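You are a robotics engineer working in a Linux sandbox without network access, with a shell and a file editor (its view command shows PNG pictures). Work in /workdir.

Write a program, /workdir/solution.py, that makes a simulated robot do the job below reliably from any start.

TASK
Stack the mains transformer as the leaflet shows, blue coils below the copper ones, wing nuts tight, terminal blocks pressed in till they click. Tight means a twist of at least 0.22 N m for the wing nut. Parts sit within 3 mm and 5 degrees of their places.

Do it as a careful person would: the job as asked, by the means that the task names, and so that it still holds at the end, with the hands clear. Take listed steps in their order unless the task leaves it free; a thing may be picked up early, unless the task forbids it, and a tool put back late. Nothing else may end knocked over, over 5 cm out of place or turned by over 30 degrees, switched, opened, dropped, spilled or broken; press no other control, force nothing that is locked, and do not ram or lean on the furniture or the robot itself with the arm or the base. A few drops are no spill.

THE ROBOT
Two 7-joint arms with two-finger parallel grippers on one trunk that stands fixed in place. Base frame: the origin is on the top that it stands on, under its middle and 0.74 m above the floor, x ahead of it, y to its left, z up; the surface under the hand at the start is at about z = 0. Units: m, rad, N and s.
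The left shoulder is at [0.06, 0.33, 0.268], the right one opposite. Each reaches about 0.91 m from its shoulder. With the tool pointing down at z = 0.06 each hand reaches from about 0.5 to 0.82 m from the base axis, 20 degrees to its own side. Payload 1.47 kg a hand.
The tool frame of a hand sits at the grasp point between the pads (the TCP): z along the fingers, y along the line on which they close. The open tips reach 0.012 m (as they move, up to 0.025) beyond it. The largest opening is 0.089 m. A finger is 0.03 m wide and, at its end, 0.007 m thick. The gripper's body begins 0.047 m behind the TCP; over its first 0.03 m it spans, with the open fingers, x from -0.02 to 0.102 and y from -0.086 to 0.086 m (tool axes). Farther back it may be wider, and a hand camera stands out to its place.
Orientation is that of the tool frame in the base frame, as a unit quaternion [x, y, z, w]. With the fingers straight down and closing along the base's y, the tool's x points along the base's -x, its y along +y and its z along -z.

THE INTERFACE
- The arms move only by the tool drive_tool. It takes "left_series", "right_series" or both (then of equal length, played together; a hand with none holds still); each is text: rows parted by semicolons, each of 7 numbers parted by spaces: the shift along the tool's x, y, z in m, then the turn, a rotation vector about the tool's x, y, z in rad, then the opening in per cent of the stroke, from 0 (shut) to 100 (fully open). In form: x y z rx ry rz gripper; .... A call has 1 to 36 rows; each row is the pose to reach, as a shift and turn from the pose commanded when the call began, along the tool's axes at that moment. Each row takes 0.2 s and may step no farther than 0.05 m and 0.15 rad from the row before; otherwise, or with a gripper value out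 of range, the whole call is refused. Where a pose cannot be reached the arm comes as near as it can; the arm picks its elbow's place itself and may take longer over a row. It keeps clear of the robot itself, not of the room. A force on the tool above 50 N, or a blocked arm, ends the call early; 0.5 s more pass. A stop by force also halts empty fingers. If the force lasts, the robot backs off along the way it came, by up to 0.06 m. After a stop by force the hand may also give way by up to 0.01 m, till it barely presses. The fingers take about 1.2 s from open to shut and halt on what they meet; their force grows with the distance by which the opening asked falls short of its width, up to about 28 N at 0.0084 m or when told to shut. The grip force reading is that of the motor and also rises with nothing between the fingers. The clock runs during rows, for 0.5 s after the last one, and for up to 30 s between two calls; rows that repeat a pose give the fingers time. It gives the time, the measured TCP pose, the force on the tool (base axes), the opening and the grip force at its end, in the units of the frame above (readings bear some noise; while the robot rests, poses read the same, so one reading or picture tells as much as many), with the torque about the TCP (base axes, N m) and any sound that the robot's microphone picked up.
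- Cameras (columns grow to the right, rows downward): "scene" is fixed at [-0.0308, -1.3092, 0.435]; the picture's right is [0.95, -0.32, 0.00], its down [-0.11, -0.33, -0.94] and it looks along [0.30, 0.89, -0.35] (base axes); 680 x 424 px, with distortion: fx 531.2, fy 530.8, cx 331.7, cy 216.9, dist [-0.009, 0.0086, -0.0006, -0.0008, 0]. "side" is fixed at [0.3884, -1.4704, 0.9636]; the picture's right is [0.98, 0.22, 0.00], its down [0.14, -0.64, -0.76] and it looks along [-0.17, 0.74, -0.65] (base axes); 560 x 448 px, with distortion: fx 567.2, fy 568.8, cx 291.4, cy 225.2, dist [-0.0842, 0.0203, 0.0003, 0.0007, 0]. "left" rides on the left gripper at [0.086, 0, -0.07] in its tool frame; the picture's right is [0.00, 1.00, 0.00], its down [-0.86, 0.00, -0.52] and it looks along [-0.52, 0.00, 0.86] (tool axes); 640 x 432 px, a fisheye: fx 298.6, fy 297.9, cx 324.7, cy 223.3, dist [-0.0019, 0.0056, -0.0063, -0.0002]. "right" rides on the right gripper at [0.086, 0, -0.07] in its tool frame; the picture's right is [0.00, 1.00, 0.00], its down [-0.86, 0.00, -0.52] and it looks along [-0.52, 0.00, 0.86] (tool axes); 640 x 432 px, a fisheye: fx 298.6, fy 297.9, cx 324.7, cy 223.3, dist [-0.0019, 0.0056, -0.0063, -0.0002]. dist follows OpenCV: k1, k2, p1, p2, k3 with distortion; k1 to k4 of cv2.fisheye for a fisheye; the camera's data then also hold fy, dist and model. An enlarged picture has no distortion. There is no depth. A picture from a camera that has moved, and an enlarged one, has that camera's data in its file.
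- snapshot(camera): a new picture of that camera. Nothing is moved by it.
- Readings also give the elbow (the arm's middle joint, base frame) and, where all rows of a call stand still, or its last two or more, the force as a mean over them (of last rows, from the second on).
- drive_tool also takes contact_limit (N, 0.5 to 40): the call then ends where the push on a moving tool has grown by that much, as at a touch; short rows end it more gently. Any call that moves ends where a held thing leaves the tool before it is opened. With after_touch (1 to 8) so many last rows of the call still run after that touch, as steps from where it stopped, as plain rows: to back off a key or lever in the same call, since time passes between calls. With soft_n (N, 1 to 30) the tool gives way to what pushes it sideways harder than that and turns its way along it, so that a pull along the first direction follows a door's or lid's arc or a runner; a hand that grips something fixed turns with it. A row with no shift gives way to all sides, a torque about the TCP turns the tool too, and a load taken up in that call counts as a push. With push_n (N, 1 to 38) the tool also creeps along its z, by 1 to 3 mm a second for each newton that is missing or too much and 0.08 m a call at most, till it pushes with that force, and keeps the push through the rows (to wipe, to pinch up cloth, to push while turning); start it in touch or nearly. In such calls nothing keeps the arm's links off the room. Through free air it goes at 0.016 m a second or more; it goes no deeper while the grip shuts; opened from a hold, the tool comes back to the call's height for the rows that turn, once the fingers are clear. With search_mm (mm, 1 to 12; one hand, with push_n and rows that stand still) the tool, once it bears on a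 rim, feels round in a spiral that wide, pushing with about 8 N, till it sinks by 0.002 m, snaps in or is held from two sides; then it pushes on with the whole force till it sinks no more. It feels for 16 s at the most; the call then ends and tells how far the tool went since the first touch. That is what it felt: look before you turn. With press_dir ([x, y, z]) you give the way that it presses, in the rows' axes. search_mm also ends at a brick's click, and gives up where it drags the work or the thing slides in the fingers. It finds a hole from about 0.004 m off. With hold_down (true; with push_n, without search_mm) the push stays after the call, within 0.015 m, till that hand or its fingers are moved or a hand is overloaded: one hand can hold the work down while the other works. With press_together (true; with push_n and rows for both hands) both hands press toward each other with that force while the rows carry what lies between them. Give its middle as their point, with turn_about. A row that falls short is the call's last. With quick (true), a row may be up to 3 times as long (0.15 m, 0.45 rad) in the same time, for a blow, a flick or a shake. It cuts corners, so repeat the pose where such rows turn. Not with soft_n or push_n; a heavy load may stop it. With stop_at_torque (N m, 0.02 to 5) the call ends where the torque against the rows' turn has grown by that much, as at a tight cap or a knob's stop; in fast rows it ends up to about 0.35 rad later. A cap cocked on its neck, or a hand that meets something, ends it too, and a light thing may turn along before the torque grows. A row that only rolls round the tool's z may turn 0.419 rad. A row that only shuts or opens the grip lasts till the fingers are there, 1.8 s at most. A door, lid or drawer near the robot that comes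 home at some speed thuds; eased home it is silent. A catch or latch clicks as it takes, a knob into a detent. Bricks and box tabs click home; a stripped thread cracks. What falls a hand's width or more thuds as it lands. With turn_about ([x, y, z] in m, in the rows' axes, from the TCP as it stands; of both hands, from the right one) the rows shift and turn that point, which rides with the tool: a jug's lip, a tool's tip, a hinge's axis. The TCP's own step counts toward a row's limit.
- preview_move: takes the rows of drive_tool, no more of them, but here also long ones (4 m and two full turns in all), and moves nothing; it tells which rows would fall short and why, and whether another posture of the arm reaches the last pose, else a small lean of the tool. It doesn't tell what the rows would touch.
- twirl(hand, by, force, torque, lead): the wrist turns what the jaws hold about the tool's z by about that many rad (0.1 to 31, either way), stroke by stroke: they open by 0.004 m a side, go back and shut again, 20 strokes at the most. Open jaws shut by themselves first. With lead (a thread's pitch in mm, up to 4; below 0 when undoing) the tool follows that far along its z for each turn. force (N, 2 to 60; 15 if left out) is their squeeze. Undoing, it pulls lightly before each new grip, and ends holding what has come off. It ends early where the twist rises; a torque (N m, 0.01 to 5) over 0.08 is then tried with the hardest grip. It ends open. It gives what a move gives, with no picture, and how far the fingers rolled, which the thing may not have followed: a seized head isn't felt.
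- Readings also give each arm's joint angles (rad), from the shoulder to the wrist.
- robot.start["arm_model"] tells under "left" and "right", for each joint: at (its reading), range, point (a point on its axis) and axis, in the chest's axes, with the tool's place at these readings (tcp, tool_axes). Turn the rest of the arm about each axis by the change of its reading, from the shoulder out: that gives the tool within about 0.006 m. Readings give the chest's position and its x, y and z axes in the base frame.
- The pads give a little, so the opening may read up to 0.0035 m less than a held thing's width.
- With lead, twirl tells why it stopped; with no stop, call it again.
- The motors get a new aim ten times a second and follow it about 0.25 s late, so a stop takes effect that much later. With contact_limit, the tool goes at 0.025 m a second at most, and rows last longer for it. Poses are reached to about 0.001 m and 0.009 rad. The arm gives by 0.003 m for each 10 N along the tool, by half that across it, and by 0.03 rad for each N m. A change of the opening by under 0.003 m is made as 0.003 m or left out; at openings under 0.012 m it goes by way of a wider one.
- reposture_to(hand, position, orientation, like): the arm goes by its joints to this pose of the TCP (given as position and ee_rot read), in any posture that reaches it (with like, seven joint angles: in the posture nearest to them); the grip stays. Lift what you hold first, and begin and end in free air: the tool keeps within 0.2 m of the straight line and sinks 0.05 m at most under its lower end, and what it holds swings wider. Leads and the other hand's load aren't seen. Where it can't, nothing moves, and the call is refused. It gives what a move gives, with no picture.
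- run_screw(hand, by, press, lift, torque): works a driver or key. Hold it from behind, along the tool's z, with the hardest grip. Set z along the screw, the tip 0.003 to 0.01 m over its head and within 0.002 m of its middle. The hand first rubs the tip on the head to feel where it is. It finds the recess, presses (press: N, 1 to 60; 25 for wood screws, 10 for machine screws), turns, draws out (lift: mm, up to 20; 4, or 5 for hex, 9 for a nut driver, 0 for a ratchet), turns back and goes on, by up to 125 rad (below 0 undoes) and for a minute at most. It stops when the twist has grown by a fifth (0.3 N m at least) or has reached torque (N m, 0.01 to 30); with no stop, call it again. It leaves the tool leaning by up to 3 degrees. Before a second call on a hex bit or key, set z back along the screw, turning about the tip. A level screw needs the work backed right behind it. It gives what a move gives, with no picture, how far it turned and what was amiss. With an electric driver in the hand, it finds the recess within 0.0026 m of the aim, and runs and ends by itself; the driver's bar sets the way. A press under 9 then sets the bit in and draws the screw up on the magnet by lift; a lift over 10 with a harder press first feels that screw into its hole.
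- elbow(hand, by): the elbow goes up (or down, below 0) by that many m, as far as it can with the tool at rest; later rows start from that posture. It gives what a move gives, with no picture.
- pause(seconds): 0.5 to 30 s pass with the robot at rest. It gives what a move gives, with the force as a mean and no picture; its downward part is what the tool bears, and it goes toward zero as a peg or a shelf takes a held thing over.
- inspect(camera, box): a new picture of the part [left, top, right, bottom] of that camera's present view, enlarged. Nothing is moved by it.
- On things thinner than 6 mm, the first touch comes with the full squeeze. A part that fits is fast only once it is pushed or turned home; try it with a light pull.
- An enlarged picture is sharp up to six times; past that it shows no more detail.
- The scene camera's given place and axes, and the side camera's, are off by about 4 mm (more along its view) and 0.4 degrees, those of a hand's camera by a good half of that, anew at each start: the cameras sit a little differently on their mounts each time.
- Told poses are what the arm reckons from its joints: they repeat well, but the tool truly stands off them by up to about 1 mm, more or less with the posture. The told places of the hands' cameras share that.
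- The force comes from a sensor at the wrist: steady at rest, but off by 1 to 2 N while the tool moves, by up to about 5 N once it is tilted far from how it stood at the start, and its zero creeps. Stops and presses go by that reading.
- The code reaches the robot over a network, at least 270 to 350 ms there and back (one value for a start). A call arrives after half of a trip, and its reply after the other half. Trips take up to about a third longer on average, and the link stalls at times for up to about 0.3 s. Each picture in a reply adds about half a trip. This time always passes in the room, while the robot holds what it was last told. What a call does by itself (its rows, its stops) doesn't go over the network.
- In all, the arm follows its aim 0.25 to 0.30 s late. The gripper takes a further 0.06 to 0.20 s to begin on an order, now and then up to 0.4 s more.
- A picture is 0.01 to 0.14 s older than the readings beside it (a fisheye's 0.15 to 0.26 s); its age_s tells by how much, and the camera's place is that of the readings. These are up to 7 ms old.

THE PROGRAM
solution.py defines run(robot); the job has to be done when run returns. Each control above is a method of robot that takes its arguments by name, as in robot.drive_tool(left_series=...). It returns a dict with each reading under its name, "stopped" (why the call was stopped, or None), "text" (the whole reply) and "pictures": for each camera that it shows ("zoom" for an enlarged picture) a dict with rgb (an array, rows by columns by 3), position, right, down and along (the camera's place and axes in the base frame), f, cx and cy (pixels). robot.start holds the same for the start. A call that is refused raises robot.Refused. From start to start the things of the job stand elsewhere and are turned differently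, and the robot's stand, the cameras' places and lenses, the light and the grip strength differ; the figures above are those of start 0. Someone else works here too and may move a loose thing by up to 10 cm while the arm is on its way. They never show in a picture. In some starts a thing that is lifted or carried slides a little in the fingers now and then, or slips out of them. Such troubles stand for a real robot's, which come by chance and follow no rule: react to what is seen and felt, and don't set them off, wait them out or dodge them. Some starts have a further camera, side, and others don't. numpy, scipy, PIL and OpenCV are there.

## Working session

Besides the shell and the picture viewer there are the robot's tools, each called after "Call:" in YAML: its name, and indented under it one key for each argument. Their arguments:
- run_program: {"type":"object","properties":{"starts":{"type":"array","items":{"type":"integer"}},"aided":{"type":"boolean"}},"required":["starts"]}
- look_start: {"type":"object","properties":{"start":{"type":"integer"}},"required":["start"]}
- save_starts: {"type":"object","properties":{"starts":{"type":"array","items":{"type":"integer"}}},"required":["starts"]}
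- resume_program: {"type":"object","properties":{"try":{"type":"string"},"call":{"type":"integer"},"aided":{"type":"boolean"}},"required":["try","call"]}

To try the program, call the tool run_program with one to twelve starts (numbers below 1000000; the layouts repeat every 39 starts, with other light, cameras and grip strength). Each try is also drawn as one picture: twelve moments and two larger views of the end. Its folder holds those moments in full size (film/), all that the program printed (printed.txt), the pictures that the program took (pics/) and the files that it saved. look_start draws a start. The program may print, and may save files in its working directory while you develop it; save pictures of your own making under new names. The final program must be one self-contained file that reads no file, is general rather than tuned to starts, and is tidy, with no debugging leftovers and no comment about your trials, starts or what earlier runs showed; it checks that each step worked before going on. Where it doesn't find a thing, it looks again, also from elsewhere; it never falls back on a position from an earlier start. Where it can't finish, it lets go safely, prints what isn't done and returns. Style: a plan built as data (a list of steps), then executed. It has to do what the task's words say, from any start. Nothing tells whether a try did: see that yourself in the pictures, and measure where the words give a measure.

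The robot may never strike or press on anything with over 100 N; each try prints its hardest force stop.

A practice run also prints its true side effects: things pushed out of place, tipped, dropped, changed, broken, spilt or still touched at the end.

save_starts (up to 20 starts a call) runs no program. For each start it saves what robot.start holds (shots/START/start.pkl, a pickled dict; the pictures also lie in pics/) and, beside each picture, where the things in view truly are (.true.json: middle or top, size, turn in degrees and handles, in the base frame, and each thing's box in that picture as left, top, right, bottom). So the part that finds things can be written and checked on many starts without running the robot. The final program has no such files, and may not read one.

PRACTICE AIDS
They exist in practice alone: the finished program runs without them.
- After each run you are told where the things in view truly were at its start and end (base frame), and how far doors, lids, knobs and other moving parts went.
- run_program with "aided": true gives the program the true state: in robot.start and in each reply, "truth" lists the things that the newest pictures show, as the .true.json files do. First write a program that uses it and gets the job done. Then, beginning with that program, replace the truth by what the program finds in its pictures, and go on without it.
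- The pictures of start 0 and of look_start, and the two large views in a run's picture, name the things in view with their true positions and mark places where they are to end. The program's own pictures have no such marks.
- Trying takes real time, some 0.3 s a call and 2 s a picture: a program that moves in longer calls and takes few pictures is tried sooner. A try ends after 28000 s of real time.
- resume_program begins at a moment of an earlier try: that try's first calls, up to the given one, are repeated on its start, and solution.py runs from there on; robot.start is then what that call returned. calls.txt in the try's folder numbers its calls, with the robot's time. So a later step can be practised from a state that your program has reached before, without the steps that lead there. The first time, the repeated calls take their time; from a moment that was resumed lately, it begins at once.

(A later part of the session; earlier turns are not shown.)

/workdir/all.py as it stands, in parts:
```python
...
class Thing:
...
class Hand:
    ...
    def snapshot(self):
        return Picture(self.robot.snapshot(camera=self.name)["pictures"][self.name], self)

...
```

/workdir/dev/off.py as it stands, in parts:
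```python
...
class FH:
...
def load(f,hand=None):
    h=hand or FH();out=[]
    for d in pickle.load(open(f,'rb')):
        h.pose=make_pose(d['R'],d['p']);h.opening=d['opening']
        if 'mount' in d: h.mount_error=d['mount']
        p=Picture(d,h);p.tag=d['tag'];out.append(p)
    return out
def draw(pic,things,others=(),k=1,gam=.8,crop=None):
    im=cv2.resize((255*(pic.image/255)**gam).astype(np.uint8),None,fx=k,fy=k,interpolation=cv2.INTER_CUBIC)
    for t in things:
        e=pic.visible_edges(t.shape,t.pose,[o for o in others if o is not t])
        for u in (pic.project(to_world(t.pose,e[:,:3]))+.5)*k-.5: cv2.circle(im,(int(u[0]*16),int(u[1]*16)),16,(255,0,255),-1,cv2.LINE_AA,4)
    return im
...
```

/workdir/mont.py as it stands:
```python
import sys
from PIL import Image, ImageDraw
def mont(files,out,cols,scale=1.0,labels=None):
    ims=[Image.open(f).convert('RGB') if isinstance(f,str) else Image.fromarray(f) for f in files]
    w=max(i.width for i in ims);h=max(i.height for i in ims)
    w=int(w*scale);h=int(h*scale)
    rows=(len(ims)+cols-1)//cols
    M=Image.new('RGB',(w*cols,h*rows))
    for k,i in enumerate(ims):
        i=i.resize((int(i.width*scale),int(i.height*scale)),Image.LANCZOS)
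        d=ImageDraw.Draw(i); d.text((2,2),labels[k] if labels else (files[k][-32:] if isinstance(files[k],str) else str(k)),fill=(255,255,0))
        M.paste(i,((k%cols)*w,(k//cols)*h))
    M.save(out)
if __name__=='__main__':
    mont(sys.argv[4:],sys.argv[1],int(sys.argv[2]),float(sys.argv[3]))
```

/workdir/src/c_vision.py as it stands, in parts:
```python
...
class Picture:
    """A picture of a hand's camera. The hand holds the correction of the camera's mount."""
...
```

```bash
cd /workdir && cat > dev/vm.py <<'EOF'
from off import *
def loadm(run,n):
    d=pickle.load(open(glob.glob(f'/workdir/runs/{int(run):03d}_*/v/{int(n):03d}.pkl')[0] if str(run).isdigit() else f'/workdir/runs/{run}/v/{int(n):03d}.pkl','rb'))
    pics=[]
    for p in d['pics']:
        h=FH();h.pose=p['tool'];h.opening=p['opening'];h.mount_error=p['mount']
        pics.append(Picture(dict(p,rgb=cv2.imdecode(p['jpg'],1)),h))
    return d,pics,[Thing(*o) for o in d['others']]
if __name__=='__main__':
    ims=[]
    for n in sys.argv[2:]:
        d,pics,oth=loadm(sys.argv[1],n)
        ims+=[draw(p,[Thing(d['kind'],d['after'])],oth) for p in pics]
    mont(ims,'/workdir/pics/m1.png',min(3,len(ims)),.8 if len(ims)>2 else 1)
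EOF
python3 dev/vm.py 8 4 5 16 17
cat > solution.py <<'EOF'
import numpy as np, math
from scipy.spatial.transform import Rotation as R
def run(robot):
    L=open('log.txt','w')
    def go(rows,**k):
        r=robot.drive_tool(right_series=';'.join(' '.join('%.5f'%v for v in list(x)+[100]) for x in rows),**k);return r
    def show(t,r):
        L.write('%s p %s r %s q %s\n'%(t,np.round((np.array(r['right_position'])-p0)*1e3,1),np.round((R.from_quat(r['right_ee_rot'])*r0.inv()).as_rotvec()*1e3,0),np.round((np.array(r['right_joint angles'])-q0)*1e3)))
    r=robot.reposture_to(hand='right',position=[.38,-.2,.25],orientation=[0,1,0,0])
    r=go([(0,0,.04,0,0,0),(0,0,.08,0,0,0),(0,0,.08,0,0,0)])
    p0=np.array(r['right_position']);r0=R.from_quat(r['right_ee_rot']);q0=np.array(r['right_joint angles'])
    L.write(r['text']+'\n')
    for i in range(2): show('hold',go([(0,0,0,0,0,0)]*3))
    for i in range(8): show('y+.2',go([(0,.0002,0,0,0,0)]*2))
    for i in range(6): show('y-.2',go([(0,-.0002,0,0,0,0)]*2))
    for i in range(6): show('z+1',go([(0,0,.001,0,0,0)]*2))
    for i in range(6): show('back and forth',go([(0,0,-.01,0,0,0),(0,0,0,0,0,0),(0,0,0,0,0,0)]))
    for i in range(4): show('z+1 cl',go([(0,0,.001,0,0,0)],contact_limit=3))
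    for i in range(3): show('x+.02',go([(0.00002,0,0,0,0,0)]*2))
    for i in range(3): show('pause',robot.pause(seconds=1))
EOF
```

```text
(no output)
```

Call:
run_program:
  starts: [1]
  aided: true

```text
start 1: the program ran to its end; ended at 54 s after 40 calls; force stops 0; side effects: none; picture: runs/009_start1/film.png
truly, at the start (base frame, m): transformer core middle [0.382, -0.173, 0.075], turned -160.0 degrees; iron yoke middle [0.438, 0.223, 0.012], turned -134.0 degrees; clamp bar middle [0.215, -0.109, 0.016], turned -106.0 degrees; fibre spacer middle [0.371, 0.069, 0.02], turned -116.0 degrees; primary coil middle [0.208, 0.094, 0.014], turned 59.0 degrees; fibre spacer middle [0.333, -0.006, 0.02], turned -116.0 degrees; secondary coil middle [0.561, -0.399, 0.014], turned 38.0 degrees; stud sleeve middle [0.375, -0.37, 0.057], turned -92.0 degrees; steel washer middle [0.245, -0.365, 0.02], turned -92.0 degrees; fibre spacer middle [0.446, 0.032, 0.02], turned -116.0 degrees; primary coil middle [0.229, 0.246, 0.014], turned -28.0 degrees; fibre spacer middle [0.409, -0.043, 0.02], turned -116.0 degrees; secondary coil middle [0.147, -0.559, 0.014], turned 138.0 degrees; stud sleeve middle [0.37, -0.49, 0.057], turned -92.0 degrees; steel washer middle [0.24, -0.485, 0.02], turned -92.0 degrees; wing nut middle [0.161, -0.481, 0.008], turned -95.0 degrees
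truly, at the end (base frame, m): transformer core middle [0.382, -0.173, 0.075], turned -160.0 degrees; iron yoke middle [0.438, 0.223, 0.012], turned -134.0 degrees; clamp bar middle [0.215, -0.109, 0.016], turned -106.0 degrees; fibre spacer middle [0.371, 0.069, 0.02], turned -116.0 degrees; primary coil middle [0.208, 0.094, 0.014], turned 59.0 degrees; fibre spacer middle [0.333, -0.006, 0.02], turned -116.0 degrees; secondary coil middle [0.561, -0.399, 0.014], turned 38.0 degrees; stud sleeve middle [0.375, -0.37, 0.057], turned -92.0 degrees; steel washer middle [0.245, -0.365, 0.02], turned -92.0 degrees; fibre spacer middle [0.446, 0.032, 0.02], turned -116.0 degrees; primary coil middle [0.229, 0.246, 0.014], turned -28.0 degrees; fibre spacer middle [0.409, -0.043, 0.02], turned -116.0 degrees; secondary coil middle [0.147, -0.559, 0.014], turned 138.0 degrees; stud sleeve middle [0.37, -0.49, 0.057], turned -92.0 degrees; steel washer middle [0.24, -0.485, 0.02], turned -92.0 degrees; wing nut middle [0.161, -0.481, 0.008], turned -95.0 degrees
```

```bash
cd /workdir && cat runs/009_start1/log.txt | cut -c1-200
```

```text
clock: 3.8
left_position: [0.4635, -0.0043, 0.3108]
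left_ee_rot: [0.0, 1.0, -0.001, 0.001]
left_ft_force: [0.1, 0.1, 0.0]
left_wrist_torque: [-0.01, 0.01, 0.01]
left_opening: 0.0887
left_gripper_force: 0.0
left_joint angles: [0.433, 0.157, 0.286, 1.62, -0.045, 1.368, -2.417]
left_elbow: [0.1411, 0.276, 0.5499]
right_position: [0.3794, -0.1998, 0.1695]
right_ee_rot: [0.001, 1.0, 0.002, -0.001]
right_ft_force: [0.1, 0.0, 0.0]
right_wrist_torque: [-0.01, 0.01, 0.0]
right_opening: 0.0887
right_gripper_force: 0.1
right_joint angles: [-1.03, -1.129, 1.157, 2.477, 0.988, 1.461, 2.717]
right_elbow: [-0.031, -0.0861, 0.4121]
right joints allow a turn about the tool's z of: [0.0, -6.283]
chest position: [-0.0001, -0.0, 0.2678]
chest axes: [[1.0, 0.0, 0.0], [0.0, 1.0, 0.0], [0.0, 0.0, 1.0]]
hold p [ 0.2 -0.2  0.3] r [-2. -2. -0.] q [ 0. -2.  0.  0.  0.  0.  0.]
hold p [ 0.2 -0.2  0.2] r [-2. -2. -0.] q [ 0. -2.  0.  0.  0.  0.  0.]
y+.2 p [ 0.2 -0.2  0.3] r [-2. -2. -0.] q [ 0. -2.  0.  0.  0.  0.  0.]
y+.2 p [ 0.2 -0.2  0.3] r [-2. -2. -0.] q [ 0. -2.  0.  0.  0.  0.  0.]
y+.2 p [1.  0.7 0. ] r [-2. -2. -0.] q [-1.  0.  4. -4.  0.  0.  4.]
y+.2 p [1.  0.6 0. ] r [-2. -2. -0.] q [-1.  0.  2. -4.  0.  0.  4.]
y+.2 p [1.  0.6 0. ] r [-2. -2. -0.] q [-1.  0.  2. -4.  2.  0.  4.]
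y+.2 p [1.  0.6 0. ] r [-2. -2. -0.] q [-1.  0.  2. -4.  2.  0.  4.]
y+.2 p [1.  0.6 0. ] r [-2. -2. -0.] q [-1.  0.  2. -4.  2.  0.  4.]
y+.2 p [1.  1.8 0. ] r [-2. -2. -0.] q [-1.  0.  4. -6.  2.  0.  6.]
y-.2 p [1.  1.7 0. ] r [-2. -2. -0.] q [-1.  0.  4. -6.  2.  0.  6.]
y-.2 p [1.  1.7 0. ] r [-2. -2. -0.] q [-1.  0.  4. -6.  2.  0.  6.]
y-.2 p [1.2 0.5 0. ] r [-2. -2. -2.] q [-1.  0.  4. -4.  0. -2.  4.]
y-.2 p [1.2 0.6 0. ] r [-2. -2. -0.] q [-1.  0.  4. -4.  0. -2.  4.]
y-.2 p [1.2 0.6 0. ] r [-2. -2. -0.] q [-1.  0.  4. -4.  0. -2.  4.]
y-.2 p [1.2 0.6 0. ] r [-2. -2. -0.] q [-1.  0.  4. -4.  2. -2.  4.]
z+1 p [1.2 0.6 0. ] r [-2. -2. -0.] q [-1.  0.  4. -4.  2. -2.  4.]
z+1 p [ 0.7  0.3 -1.3] r [-2. -2. -0.] q [ 0.  0.  5.  0.  3. -4.  2.]
z+1 p [ 0.7  0.2 -2.2] r [-2. -2. -2.] q [ 0.  0.  7.  1.  5. -7.  2.]
z+1 p [ 0.6  0.2 -3.4] r [-2. -2. -2.] q [ 0.  0. 11.  3.  7. -9.  2.]
z+1 p [ 0.9  0.3 -4.4] r [-2. -2. -0.] q [  0.   0.  14.   5.  10. -11.   2.]
z+1 p [ 0.5  0.4 -5.6] r [-2. -2. -2.] q [  0.   0.  16.   7.  12. -14.   0.]
back and forth p [ 0.6  0.3 -5.3] r [-2. -2. -0.] q [  0.   3.  16.   7.   9. -16.   2.]
back and forth p [ 0.4  0.3 -5.6] r [-2. -2. -0.] q [  4.   5.  16.   8.   9. -18.   4.]
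back and forth p [ 0.4  0.1 -5.5] r [-2. -2. -0.] q [  4.   8.  14.   8.   5. -21.   4.]
back and forth p [ 0.   0.  -5.3] r [-0. -2. -0.] q [  7.  12.  12.  10.   3. -23.   6.]
back and forth p [ 0.3  0.2 -5.6] r [-2. -2. -0.] q [  2.   2.  16.   8.  10. -16.   2.]
back and forth p [ 0.3  0.1 -5.6] r [-2. -2. -0.] q [  2.   5.  16.   8.   9. -18.   2.]
z+1 cl p [ 0.4 -0.1 -6.5] r [-2. -2. -0.] q [  2.   5.  18.  10.  10. -19.   2.]
z+1 cl p [ 0.3  0.  -7.7] r [-2. -2. -0.] q [  2.   5.  21.  12.  12. -23.   2.]
z+1 cl p [ 0.4 -0.1 -8.7] r [-2. -2. -0.] q [  2.   5.  23.  14.  16. -25.   0.]
z+1 cl p [ 0.3  0.1 -9.7] r [-2. -2. -0.] q [  2.   5.  26.  15.  17. -26.   0.]
x+.02 p [ 0.3  0.1 -9.6] r [-2. -2. -0.] q [  2.   5.  26.  14.  17. -26.   0.]
x+.02 p [ 0.3  0.1 -9.6] r [-2. -2. -0.] q [  2.   5.  26.  14.  17. -26.   0.]
x+.02 p [ 0.3  0.1 -9.6] r [-2. -2. -0.] q [  2.   5.  26.  14.  17. -26.   0.]
pause p [ 0.3  0.1 -9.6] r [-2. -2. -0.] q [  2.   5.  26.  14.  17. -26.   0.]
pause p [ 0.3  0.1 -9.6] r [-2. -2. -0.] q [  2.   5.  26.  14.  17. -26.   0.]
pause p [ 0.3  0.1 -9.6] r [-2. -2. -0.] q [  2.   5.  26.  14.  17. -26.   0.]
```

View /workdir/pics/m1.png

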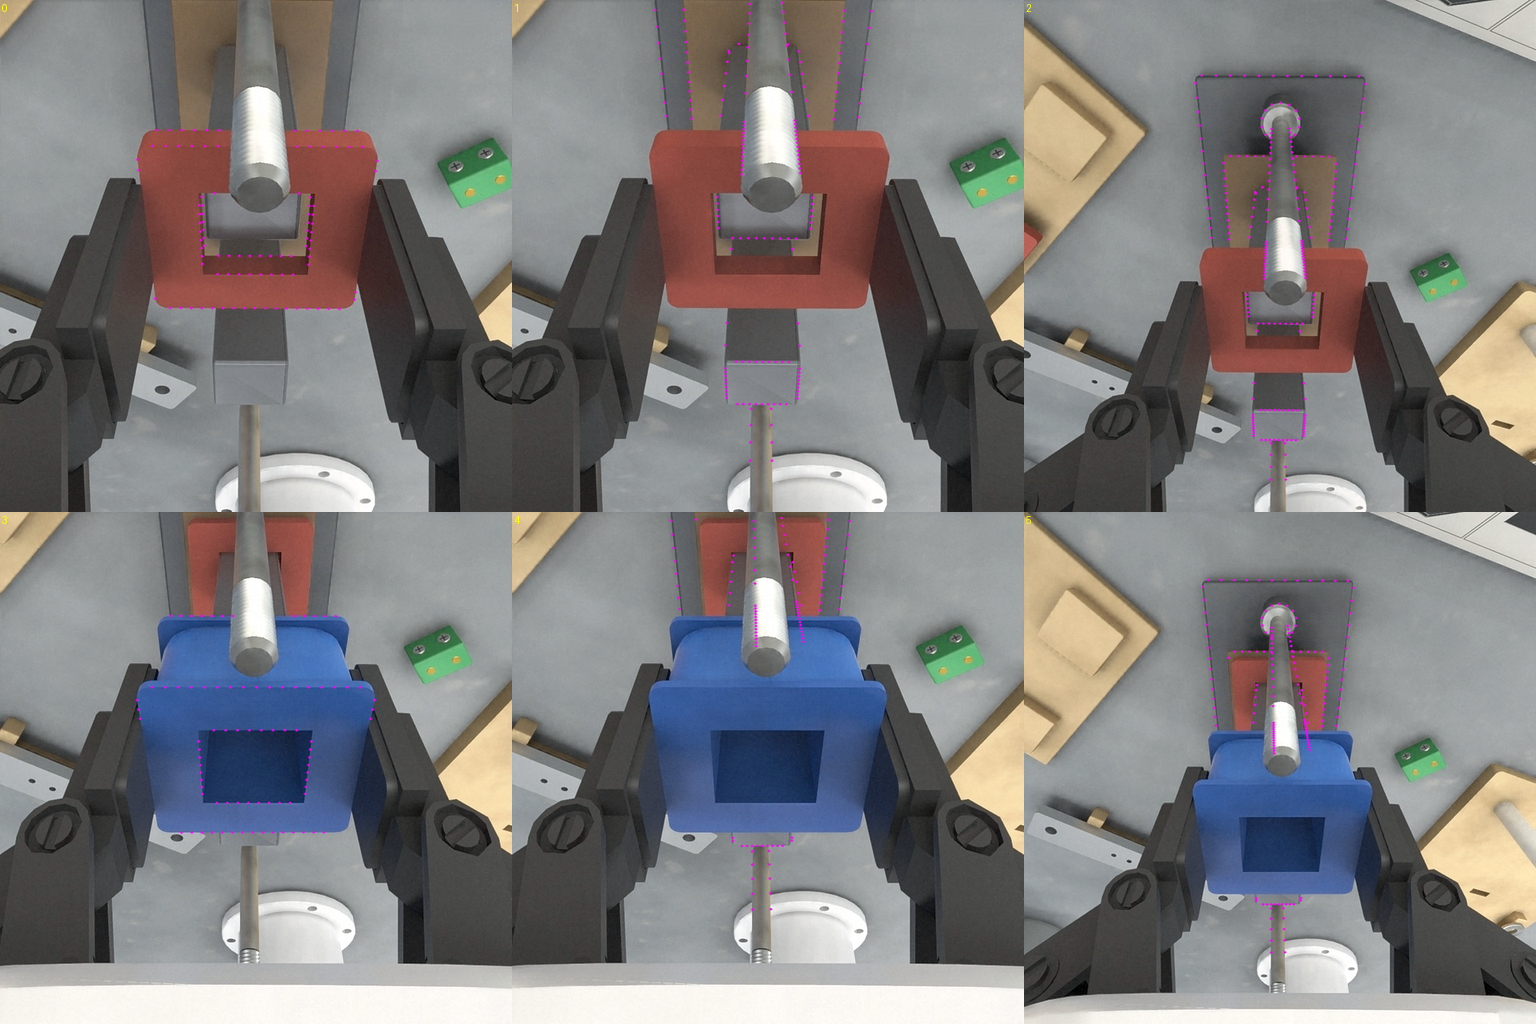

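```bash
cd /workdir && cat > solution.py <<'EOF'
import numpy as np, math
from scipy.spatial.transform import Rotation as R
def run(robot):
    L=open('log.txt','w')
    def go(rows,**k):
        r=robot.drive_tool(right_series=';'.join(' '.join('%.5f'%v for v in list(x)+[0]) for x in rows),**k);return r
    def show(t,r,dz=0):
        L.write('%s p %s r %s q3 %s el %s\n'%(t,np.round((np.array(r['right_position'])-p0)*1e3+(0,0,dz),1),np.round((R.from_quat(r['right_ee_rot'])*r0.inv()).as_rotvec()*1e3,0),r['right_joint angles'][2],r['right_elbow'][2]))
    Z=lambda mm:(0,0,mm/1e3,0,0,0)
    r=go([Z(-30),Z(-30)])
    p0=np.array(r['right_position']);r0=R.from_quat(r['right_ee_rot'])
    for i in range(8): show('bf3',go([Z(-3),Z(0),Z(0)]))
    for i in range(8): show('z+1',go([Z(1)],contact_limit=3),i+1)
    r=go([Z(-8)])
    for i in range(6): show('z+2',go([Z(2)],contact_limit=3),2*i+2)
    r=go([Z(-12)])
    show('long',go([Z(-3),Z(0)]*18))
    for i in range(6): show('bf3',go([Z(-3),Z(0),Z(0)]))
    for i in range(8): show('z+1',go([Z(1)],contact_limit=3),i+1)
    r=go([Z(-8)])
    for i in range(8): show('z+1 soft',go([Z(1)],contact_limit=3,soft_n=5),i+1)
EOF
```

```text
(no output)
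```

Call:
resume_program:
  try: "008_start1"
  call: 149

```text
start 1: the program ran to its end; ended at 355 s after 49 calls; force stops 0; side effects: tx primary0 is still touched; picture: runs/010_start1/film.png
truly, at the start (base frame, m): transformer core middle [0.382, -0.173, 0.075], turned -160.0 degrees; iron yoke middle [0.438, 0.223, 0.012], turned -134.0 degrees; clamp bar middle [0.215, -0.109, 0.016], turned -106.0 degrees; fibre spacer middle [0.371, 0.069, 0.02], turned -116.0 degrees; primary coil middle [0.208, 0.094, 0.014], turned 59.0 degrees; fibre spacer middle [0.333, -0.006, 0.02], turned -116.0 degrees; secondary coil middle [0.561, -0.399, 0.014], turned 38.0 degrees; stud sleeve middle [0.375, -0.37, 0.057], turned -92.0 degrees; steel washer middle [0.245, -0.365, 0.02], turned -92.0 degrees; fibre spacer middle [0.446, 0.032, 0.02], turned -116.0 degrees; primary coil middle [0.229, 0.246, 0.014], turned -28.0 degrees; fibre spacer middle [0.409, -0.043, 0.02], turned -116.0 degrees; secondary coil middle [0.147, -0.559, 0.014], turned 138.0 degrees; stud sleeve middle [0.37, -0.49, 0.057], turned -92.0 degrees; steel washer middle [0.24, -0.485, 0.02], turned -92.0 degrees; wing nut middle [0.161, -0.481, 0.008], turned -95.0 degrees
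truly, at the end (base frame, m): transformer core middle [0.382, -0.173, 0.075], turned -160.0 degrees; iron yoke middle [0.438, 0.223, 0.012], turned -134.0 degrees; clamp bar middle [0.215, -0.109, 0.016], turned -106.0 degrees; fibre spacer middle [0.371, 0.069, 0.02], turned -116.0 degrees; primary coil middle [0.418, -0.161, 0.145], turned 19.0 degrees; fibre spacer middle [0.346, -0.187, 0.037], turned 110.0 degrees; secondary coil middle [0.561, -0.399, 0.014], turned 38.0 degrees; stud sleeve middle [0.375, -0.37, 0.057], turned -92.0 degrees; steel washer middle [0.245, -0.365, 0.02], turned -92.0 degrees; fibre spacer middle [0.446, 0.032, 0.02], turned -116.0 degrees; primary coil middle [0.229, 0.246, 0.014], turned -28.0 degrees; fibre spacer middle [0.418, -0.161, 0.037], turned -160.0 degrees; secondary coil middle [0.147, -0.559, 0.014], turned 138.0 degrees; stud sleeve middle [0.37, -0.49, 0.057], turned -92.0 degrees; steel washer middle [0.24, -0.485, 0.02], turned -92.0 degrees; wing nut middle [0.161, -0.481, 0.008], turned -95.0 degrees
```

```bash
cd /workdir && ls runs | tail -2; cat runs/010*/log.txt | cut -c1-200; head -30 runs/008_start1/calls.txt | cut -c1-120
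```

```text
009_start1
010_start1
bf3 p [ 0.  -0.1  0.4] r [0. 0. 0.] q3 1.237 el 0.524
bf3 p [-0.3  0.1  0.2] r [0. 0. 0.] q3 1.236 el 0.524
bf3 p [-0.3 -0.1  0.5] r [0. 0. 0.] q3 1.234 el 0.524
bf3 p [-0.1  0.1  0.3] r [0. 0. 0.] q3 1.236 el 0.524
bf3 p [-0.2  0.1  0.3] r [0. 0. 0.] q3 1.241 el 0.5219
bf3 p [0.1 0.1 0.2] r [-0.  0. -2.] q3 1.241 el 0.5231
bf3 p [-0.1  0.1  0.4] r [0. 0. 0.] q3 1.239 el 0.5231
bf3 p [0.1 0.2 0.2] r [0. 0. 0.] q3 1.241 el 0.5231
z+1 p [0.1 0.4 0.5] r [0. 0. 0.] q3 1.243 el 0.523
z+1 p [ 0.1  0.3 -0.2] r [0. 0. 0.] q3 1.248 el 0.5229
z+1 p [0.1 0.2 0.5] r [0. 0. 0.] q3 1.25 el 0.5229
z+1 p [ 0.3  0.3 -0.1] r [-0.  0. -2.] q3 1.253 el 0.524
z+1 p [0.1 0.4 0.7] r [0. 0. 0.] q3 1.253 el 0.523
z+1 p [-0.1  0.3  0.3] r [0. 0. 0.] q3 1.257 el 0.5239
z+1 p [ 0.   0.  -0.3] r [-0.  0. -2.] q3 1.262 el 0.5238
z+1 p [ 0.   0.1 -0.3] r [-0.  0. -2.] q3 1.265 el 0.524
z+2 p [-0.2  0.  -0.1] r [2. 0. 0.] q3 1.243 el 0.5241
z+2 p [-0.2  0.5 -0.3] r [0. 0. 0.] q3 1.25 el 0.5241
z+2 p [-0.3 -0.1  0.4] r [0. 0. 0.] q3 1.255 el 0.524
z+2 p [ 0.1  0.  -0.2] r [-0.  0. -2.] q3 1.262 el 0.525
z+2 p [-0.1 -0.1  0.4] r [-0.  0. -2.] q3 1.267 el 0.525
z+2 p [-0.6  0.2 -0.4] r [0. 0. 0.] q3 1.279 el 0.523
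long p [-0.2  0.1  0. ] r [0. 0. 0.] q3 1.237 el 0.524
bf3 p [-0.2  0.   0.4] r [0. 0. 0.] q3 1.236 el 0.5239
bf3 p [0.  0.1 0.1] r [0. 0. 0.] q3 1.237 el 0.524
bf3 p [0.  0.1 0.1] r [0. 0. 0.] q3 1.236 el 0.524
bf3 p [-0.2  0.1  0. ] r [-0.  0. -2.] q3 1.241 el 0.523
bf3 p [-0.3  0.1  0.1] r [0. 0. 0.] q3 1.239 el 0.5231
bf3 p [-0.1  0.2 -0.1] r [0. 0. 0.] q3 1.241 el 0.5231
z+1 p [0.2 0.2 0.2] r [0. 0. 0.] q3 1.243 el 0.523
z+1 p [0.2 0.6 0.3] r [0. 0. 0.] q3 1.246 el 0.523
z+1 p [ 0.   0.4 -0.2] r [0. 0. 0.] q3 1.25 el 0.5229
z+1 p [0.  0.4 0.4] r [0. 0. 0.] q3 1.251 el 0.5229
z+1 p [-0.1  0.3 -0. ] r [-0.  0. -2.] q3 1.255 el 0.5229
z+1 p [-0.1  0.3  0.5] r [0. 0. 0.] q3 1.257 el 0.5229
z+1 p [-0.3  0.3 -0.2] r [-0.  0. -2.] q3 1.26 el 0.5242
z+1 p [-0.3  0.4  0.4] r [0. 0. 0.] q3 1.262 el 0.5242
z+1 soft p [0.1 0.4 0.6] r [0. 0. 0.] q3 1.243 el 0.5241
z+1 soft p [ 0.3  0.4 -0.2] r [0. 0. 0.] q3 1.248 el 0.5242
z+1 soft p [0.3 0.4 0.4] r [0. 0. 0.] q3 1.248 el 0.5242
z+1 soft p [-0.1  0.7  0.6] r [0. 0. 0.] q3 1.25 el 0.5242
z+1 soft p [ 0.1  0.6 -0.1] r [-0.  0. -2.] q3 1.255 el 0.5241
z+1 soft p [0.  0.6 0.5] r [0. 0. 0.] q3 1.257 el 0.5241
z+1 soft p [0.2 0.2 0.1] r [-0.  0. -2.] q3 1.262 el 0.5242
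z+1 soft p [0.1 0.2 0.6] r [0. 0. 0.] q3 1.262 el 0.5242
1 0.2 s preview_move
2 7.3 s drive_tool
3 7.6 s preview_move
4 14.1 s drive_tool
5 14.4 s snapshot
6 14.9 s preview_move
7 17.9 s drive_tool
8 18.2 s snapshot
9 18.7 s preview_move
10 22.6 s drive_tool
11 22.9 s preview_move
12 27.9 s drive_tool
13 28.3 s snapshot
14 28.8 s preview_move
15 31.6 s drive_tool
16 31.9 s snapshot
17 32.4 s preview_move
18 35.9 s drive_tool
19 36.2 s snapshot
20 36.7 s preview_move
21 40.1 s drive_tool
22 40.4 s snapshot
23 70.9 s preview_move
24 77.2 s drive_tool
25 77.5 s inspect
26 78.0 s preview_move
27 81.6 s drive_tool
28 81.9 s inspect
29 82.4 s preview_move
30 86.1 s drive_tool
```

```bash
cd /workdir && cat > solution.py <<'EOF'
import numpy as np, math
from scipy.spatial.transform import Rotation as R
def run(robot):
    L=open('log.txt','w')
    def go(rows,**k):
        r=robot.drive_tool(right_series=';'.join(' '.join('%.5f'%v for v in list(x)+[0]) for x in rows),**k)
        L.write('%s %s %s F %s T %s %s %s\n'%(r['clock'],r['right_position'],r['right_ee_rot'],r['right_ft_force'],r['right_wrist_torque'],r['stopped'],{a:b for a,b in r.items() if a not in robot.start and 'allow' not in a}));return r
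    Z=lambda mm:(0,0,mm/1e3,0,0,0)
    go([Z(0)]*3,push_n=8)
    go([Z(0)]*2,push_n=8,search_mm=3)
    go([Z(0)]*2)
    L.write(str({k:v for k,v in robot.snapshot(camera='right')['pictures']['right'].items() if k!='rgb'}))
    np.set_printoptions(precision=8);p=robot.snapshot(camera='right')['pictures']['right'];L.write(str([list(map(float,p[k])) for k in('position','along','right')]))
EOF
```

```text
(no output)
```

Call:
resume_program:
  try: "008_start1"
  call: 150

```text
start 1: the program ran to its end; ended at 319 s after 5 calls; force stops 0; side effects: tx primary0 is still touched; picture: runs/011_start1/film.png
truly, at the start (base frame, m): transformer core middle [0.382, -0.173, 0.075], turned -160.0 degrees; iron yoke middle [0.438, 0.223, 0.012], turned -134.0 degrees; clamp bar middle [0.215, -0.109, 0.016], turned -106.0 degrees; fibre spacer middle [0.371, 0.069, 0.02], turned -116.0 degrees; primary coil middle [0.208, 0.094, 0.014], turned 59.0 degrees; fibre spacer middle [0.333, -0.006, 0.02], turned -116.0 degrees; secondary coil middle [0.561, -0.399, 0.014], turned 38.0 degrees; stud sleeve middle [0.375, -0.37, 0.057], turned -92.0 degrees; steel washer middle [0.245, -0.365, 0.02], turned -92.0 degrees; fibre spacer middle [0.446, 0.032, 0.02], turned -116.0 degrees; primary coil middle [0.229, 0.246, 0.014], turned -28.0 degrees; fibre spacer middle [0.409, -0.043, 0.02], turned -116.0 degrees; secondary coil middle [0.147, -0.559, 0.014], turned 138.0 degrees; stud sleeve middle [0.37, -0.49, 0.057], turned -92.0 degrees; steel washer middle [0.24, -0.485, 0.02], turned -92.0 degrees; wing nut middle [0.161, -0.481, 0.008], turned -95.0 degrees
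truly, at the end (base frame, m): transformer core middle [0.38, -0.177, 0.075], turned -162.0 degrees; iron yoke middle [0.438, 0.223, 0.012], turned -134.0 degrees; clamp bar middle [0.215, -0.109, 0.016], turned -106.0 degrees; fibre spacer middle [0.371, 0.069, 0.02], turned -116.0 degrees; primary coil middle [0.417, -0.165, 0.054], turned 19.0 degrees; fibre spacer middle [0.345, -0.188, 0.037], turned 108.0 degrees; secondary coil middle [0.561, -0.399, 0.014], turned 38.0 degrees; stud sleeve middle [0.375, -0.37, 0.057], turned -92.0 degrees; steel washer middle [0.245, -0.365, 0.02], turned -92.0 degrees; fibre spacer middle [0.446, 0.032, 0.02], turned -116.0 degrees; primary coil middle [0.229, 0.246, 0.014], turned -28.0 degrees; fibre spacer middle [0.417, -0.165, 0.037], turned -162.0 degrees; secondary coil middle [0.147, -0.559, 0.014], turned 138.0 degrees; stud sleeve middle [0.37, -0.49, 0.057], turned -92.0 degrees; steel washer middle [0.24, -0.485, 0.02], turned -92.0 degrees; wing nut middle [0.161, -0.481, 0.008], turned -95.0 degrees
```

```bash
cd /workdir && cat runs/011*/log.txt | cut -c1-700
```

```text
295.5 [0.4177, -0.1613, 0.1256] [0.986, 0.165, 0.002, -0.006] F [-0.5, 2.5, -0.6] T [0.06, 0.05, 0.03] None {'left_mean force': [-0.35, 0.22, 0.15], 'right_mean force': [-1.01, 0.71, 0.56]}
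317.0 [0.4162, -0.1643, 0.0675] [0.987, 0.161, 0.004, 0.004] F [-1.6, 0.8, 8.0] T [-0.02, 0.06, 0.02] None {'left_mean force': [-0.28, 0.21, 0.13], 'right_mean force': [0.32, 0.59, 4.91], 'the right tool went since the first touch': [-0.0014, -0.0035, -0.0011]}
318.2 [0.4162, -0.1643, 0.0675] [0.987, 0.161, 0.004, 0.004] F [-1.4, 0.6, 8.2] T [-0.01, 0.06, 0.0] None {'left_mean force': [-0.24, 0.26, 0.12], 'right_mean force': [-1.37, 0.7, 8.13]}
{'position': array([ 0.4965, -0.1366,  0.1384]), 'right': array([ 0.3163, -0.9487,  0.0096]), 'down': array([-0.8172, -0.2673,  0.5106]), 'along': array([-0.4819, -0.1693, -0.8597]), 'f': 298.6, 'cx': 324.7, 'cy': 223.3, 'fy': 297.9, 'dist': array([-0.0019,  0.0056, -0.0063, -0.0002]), 'model': 'fisheye', 'age_s': 0.245}[[0.4966, -0.1366, 0.1384], [-0.4819, -0.1693, -0.8597], [0.3162, -0.9487, 0.0096]]
```

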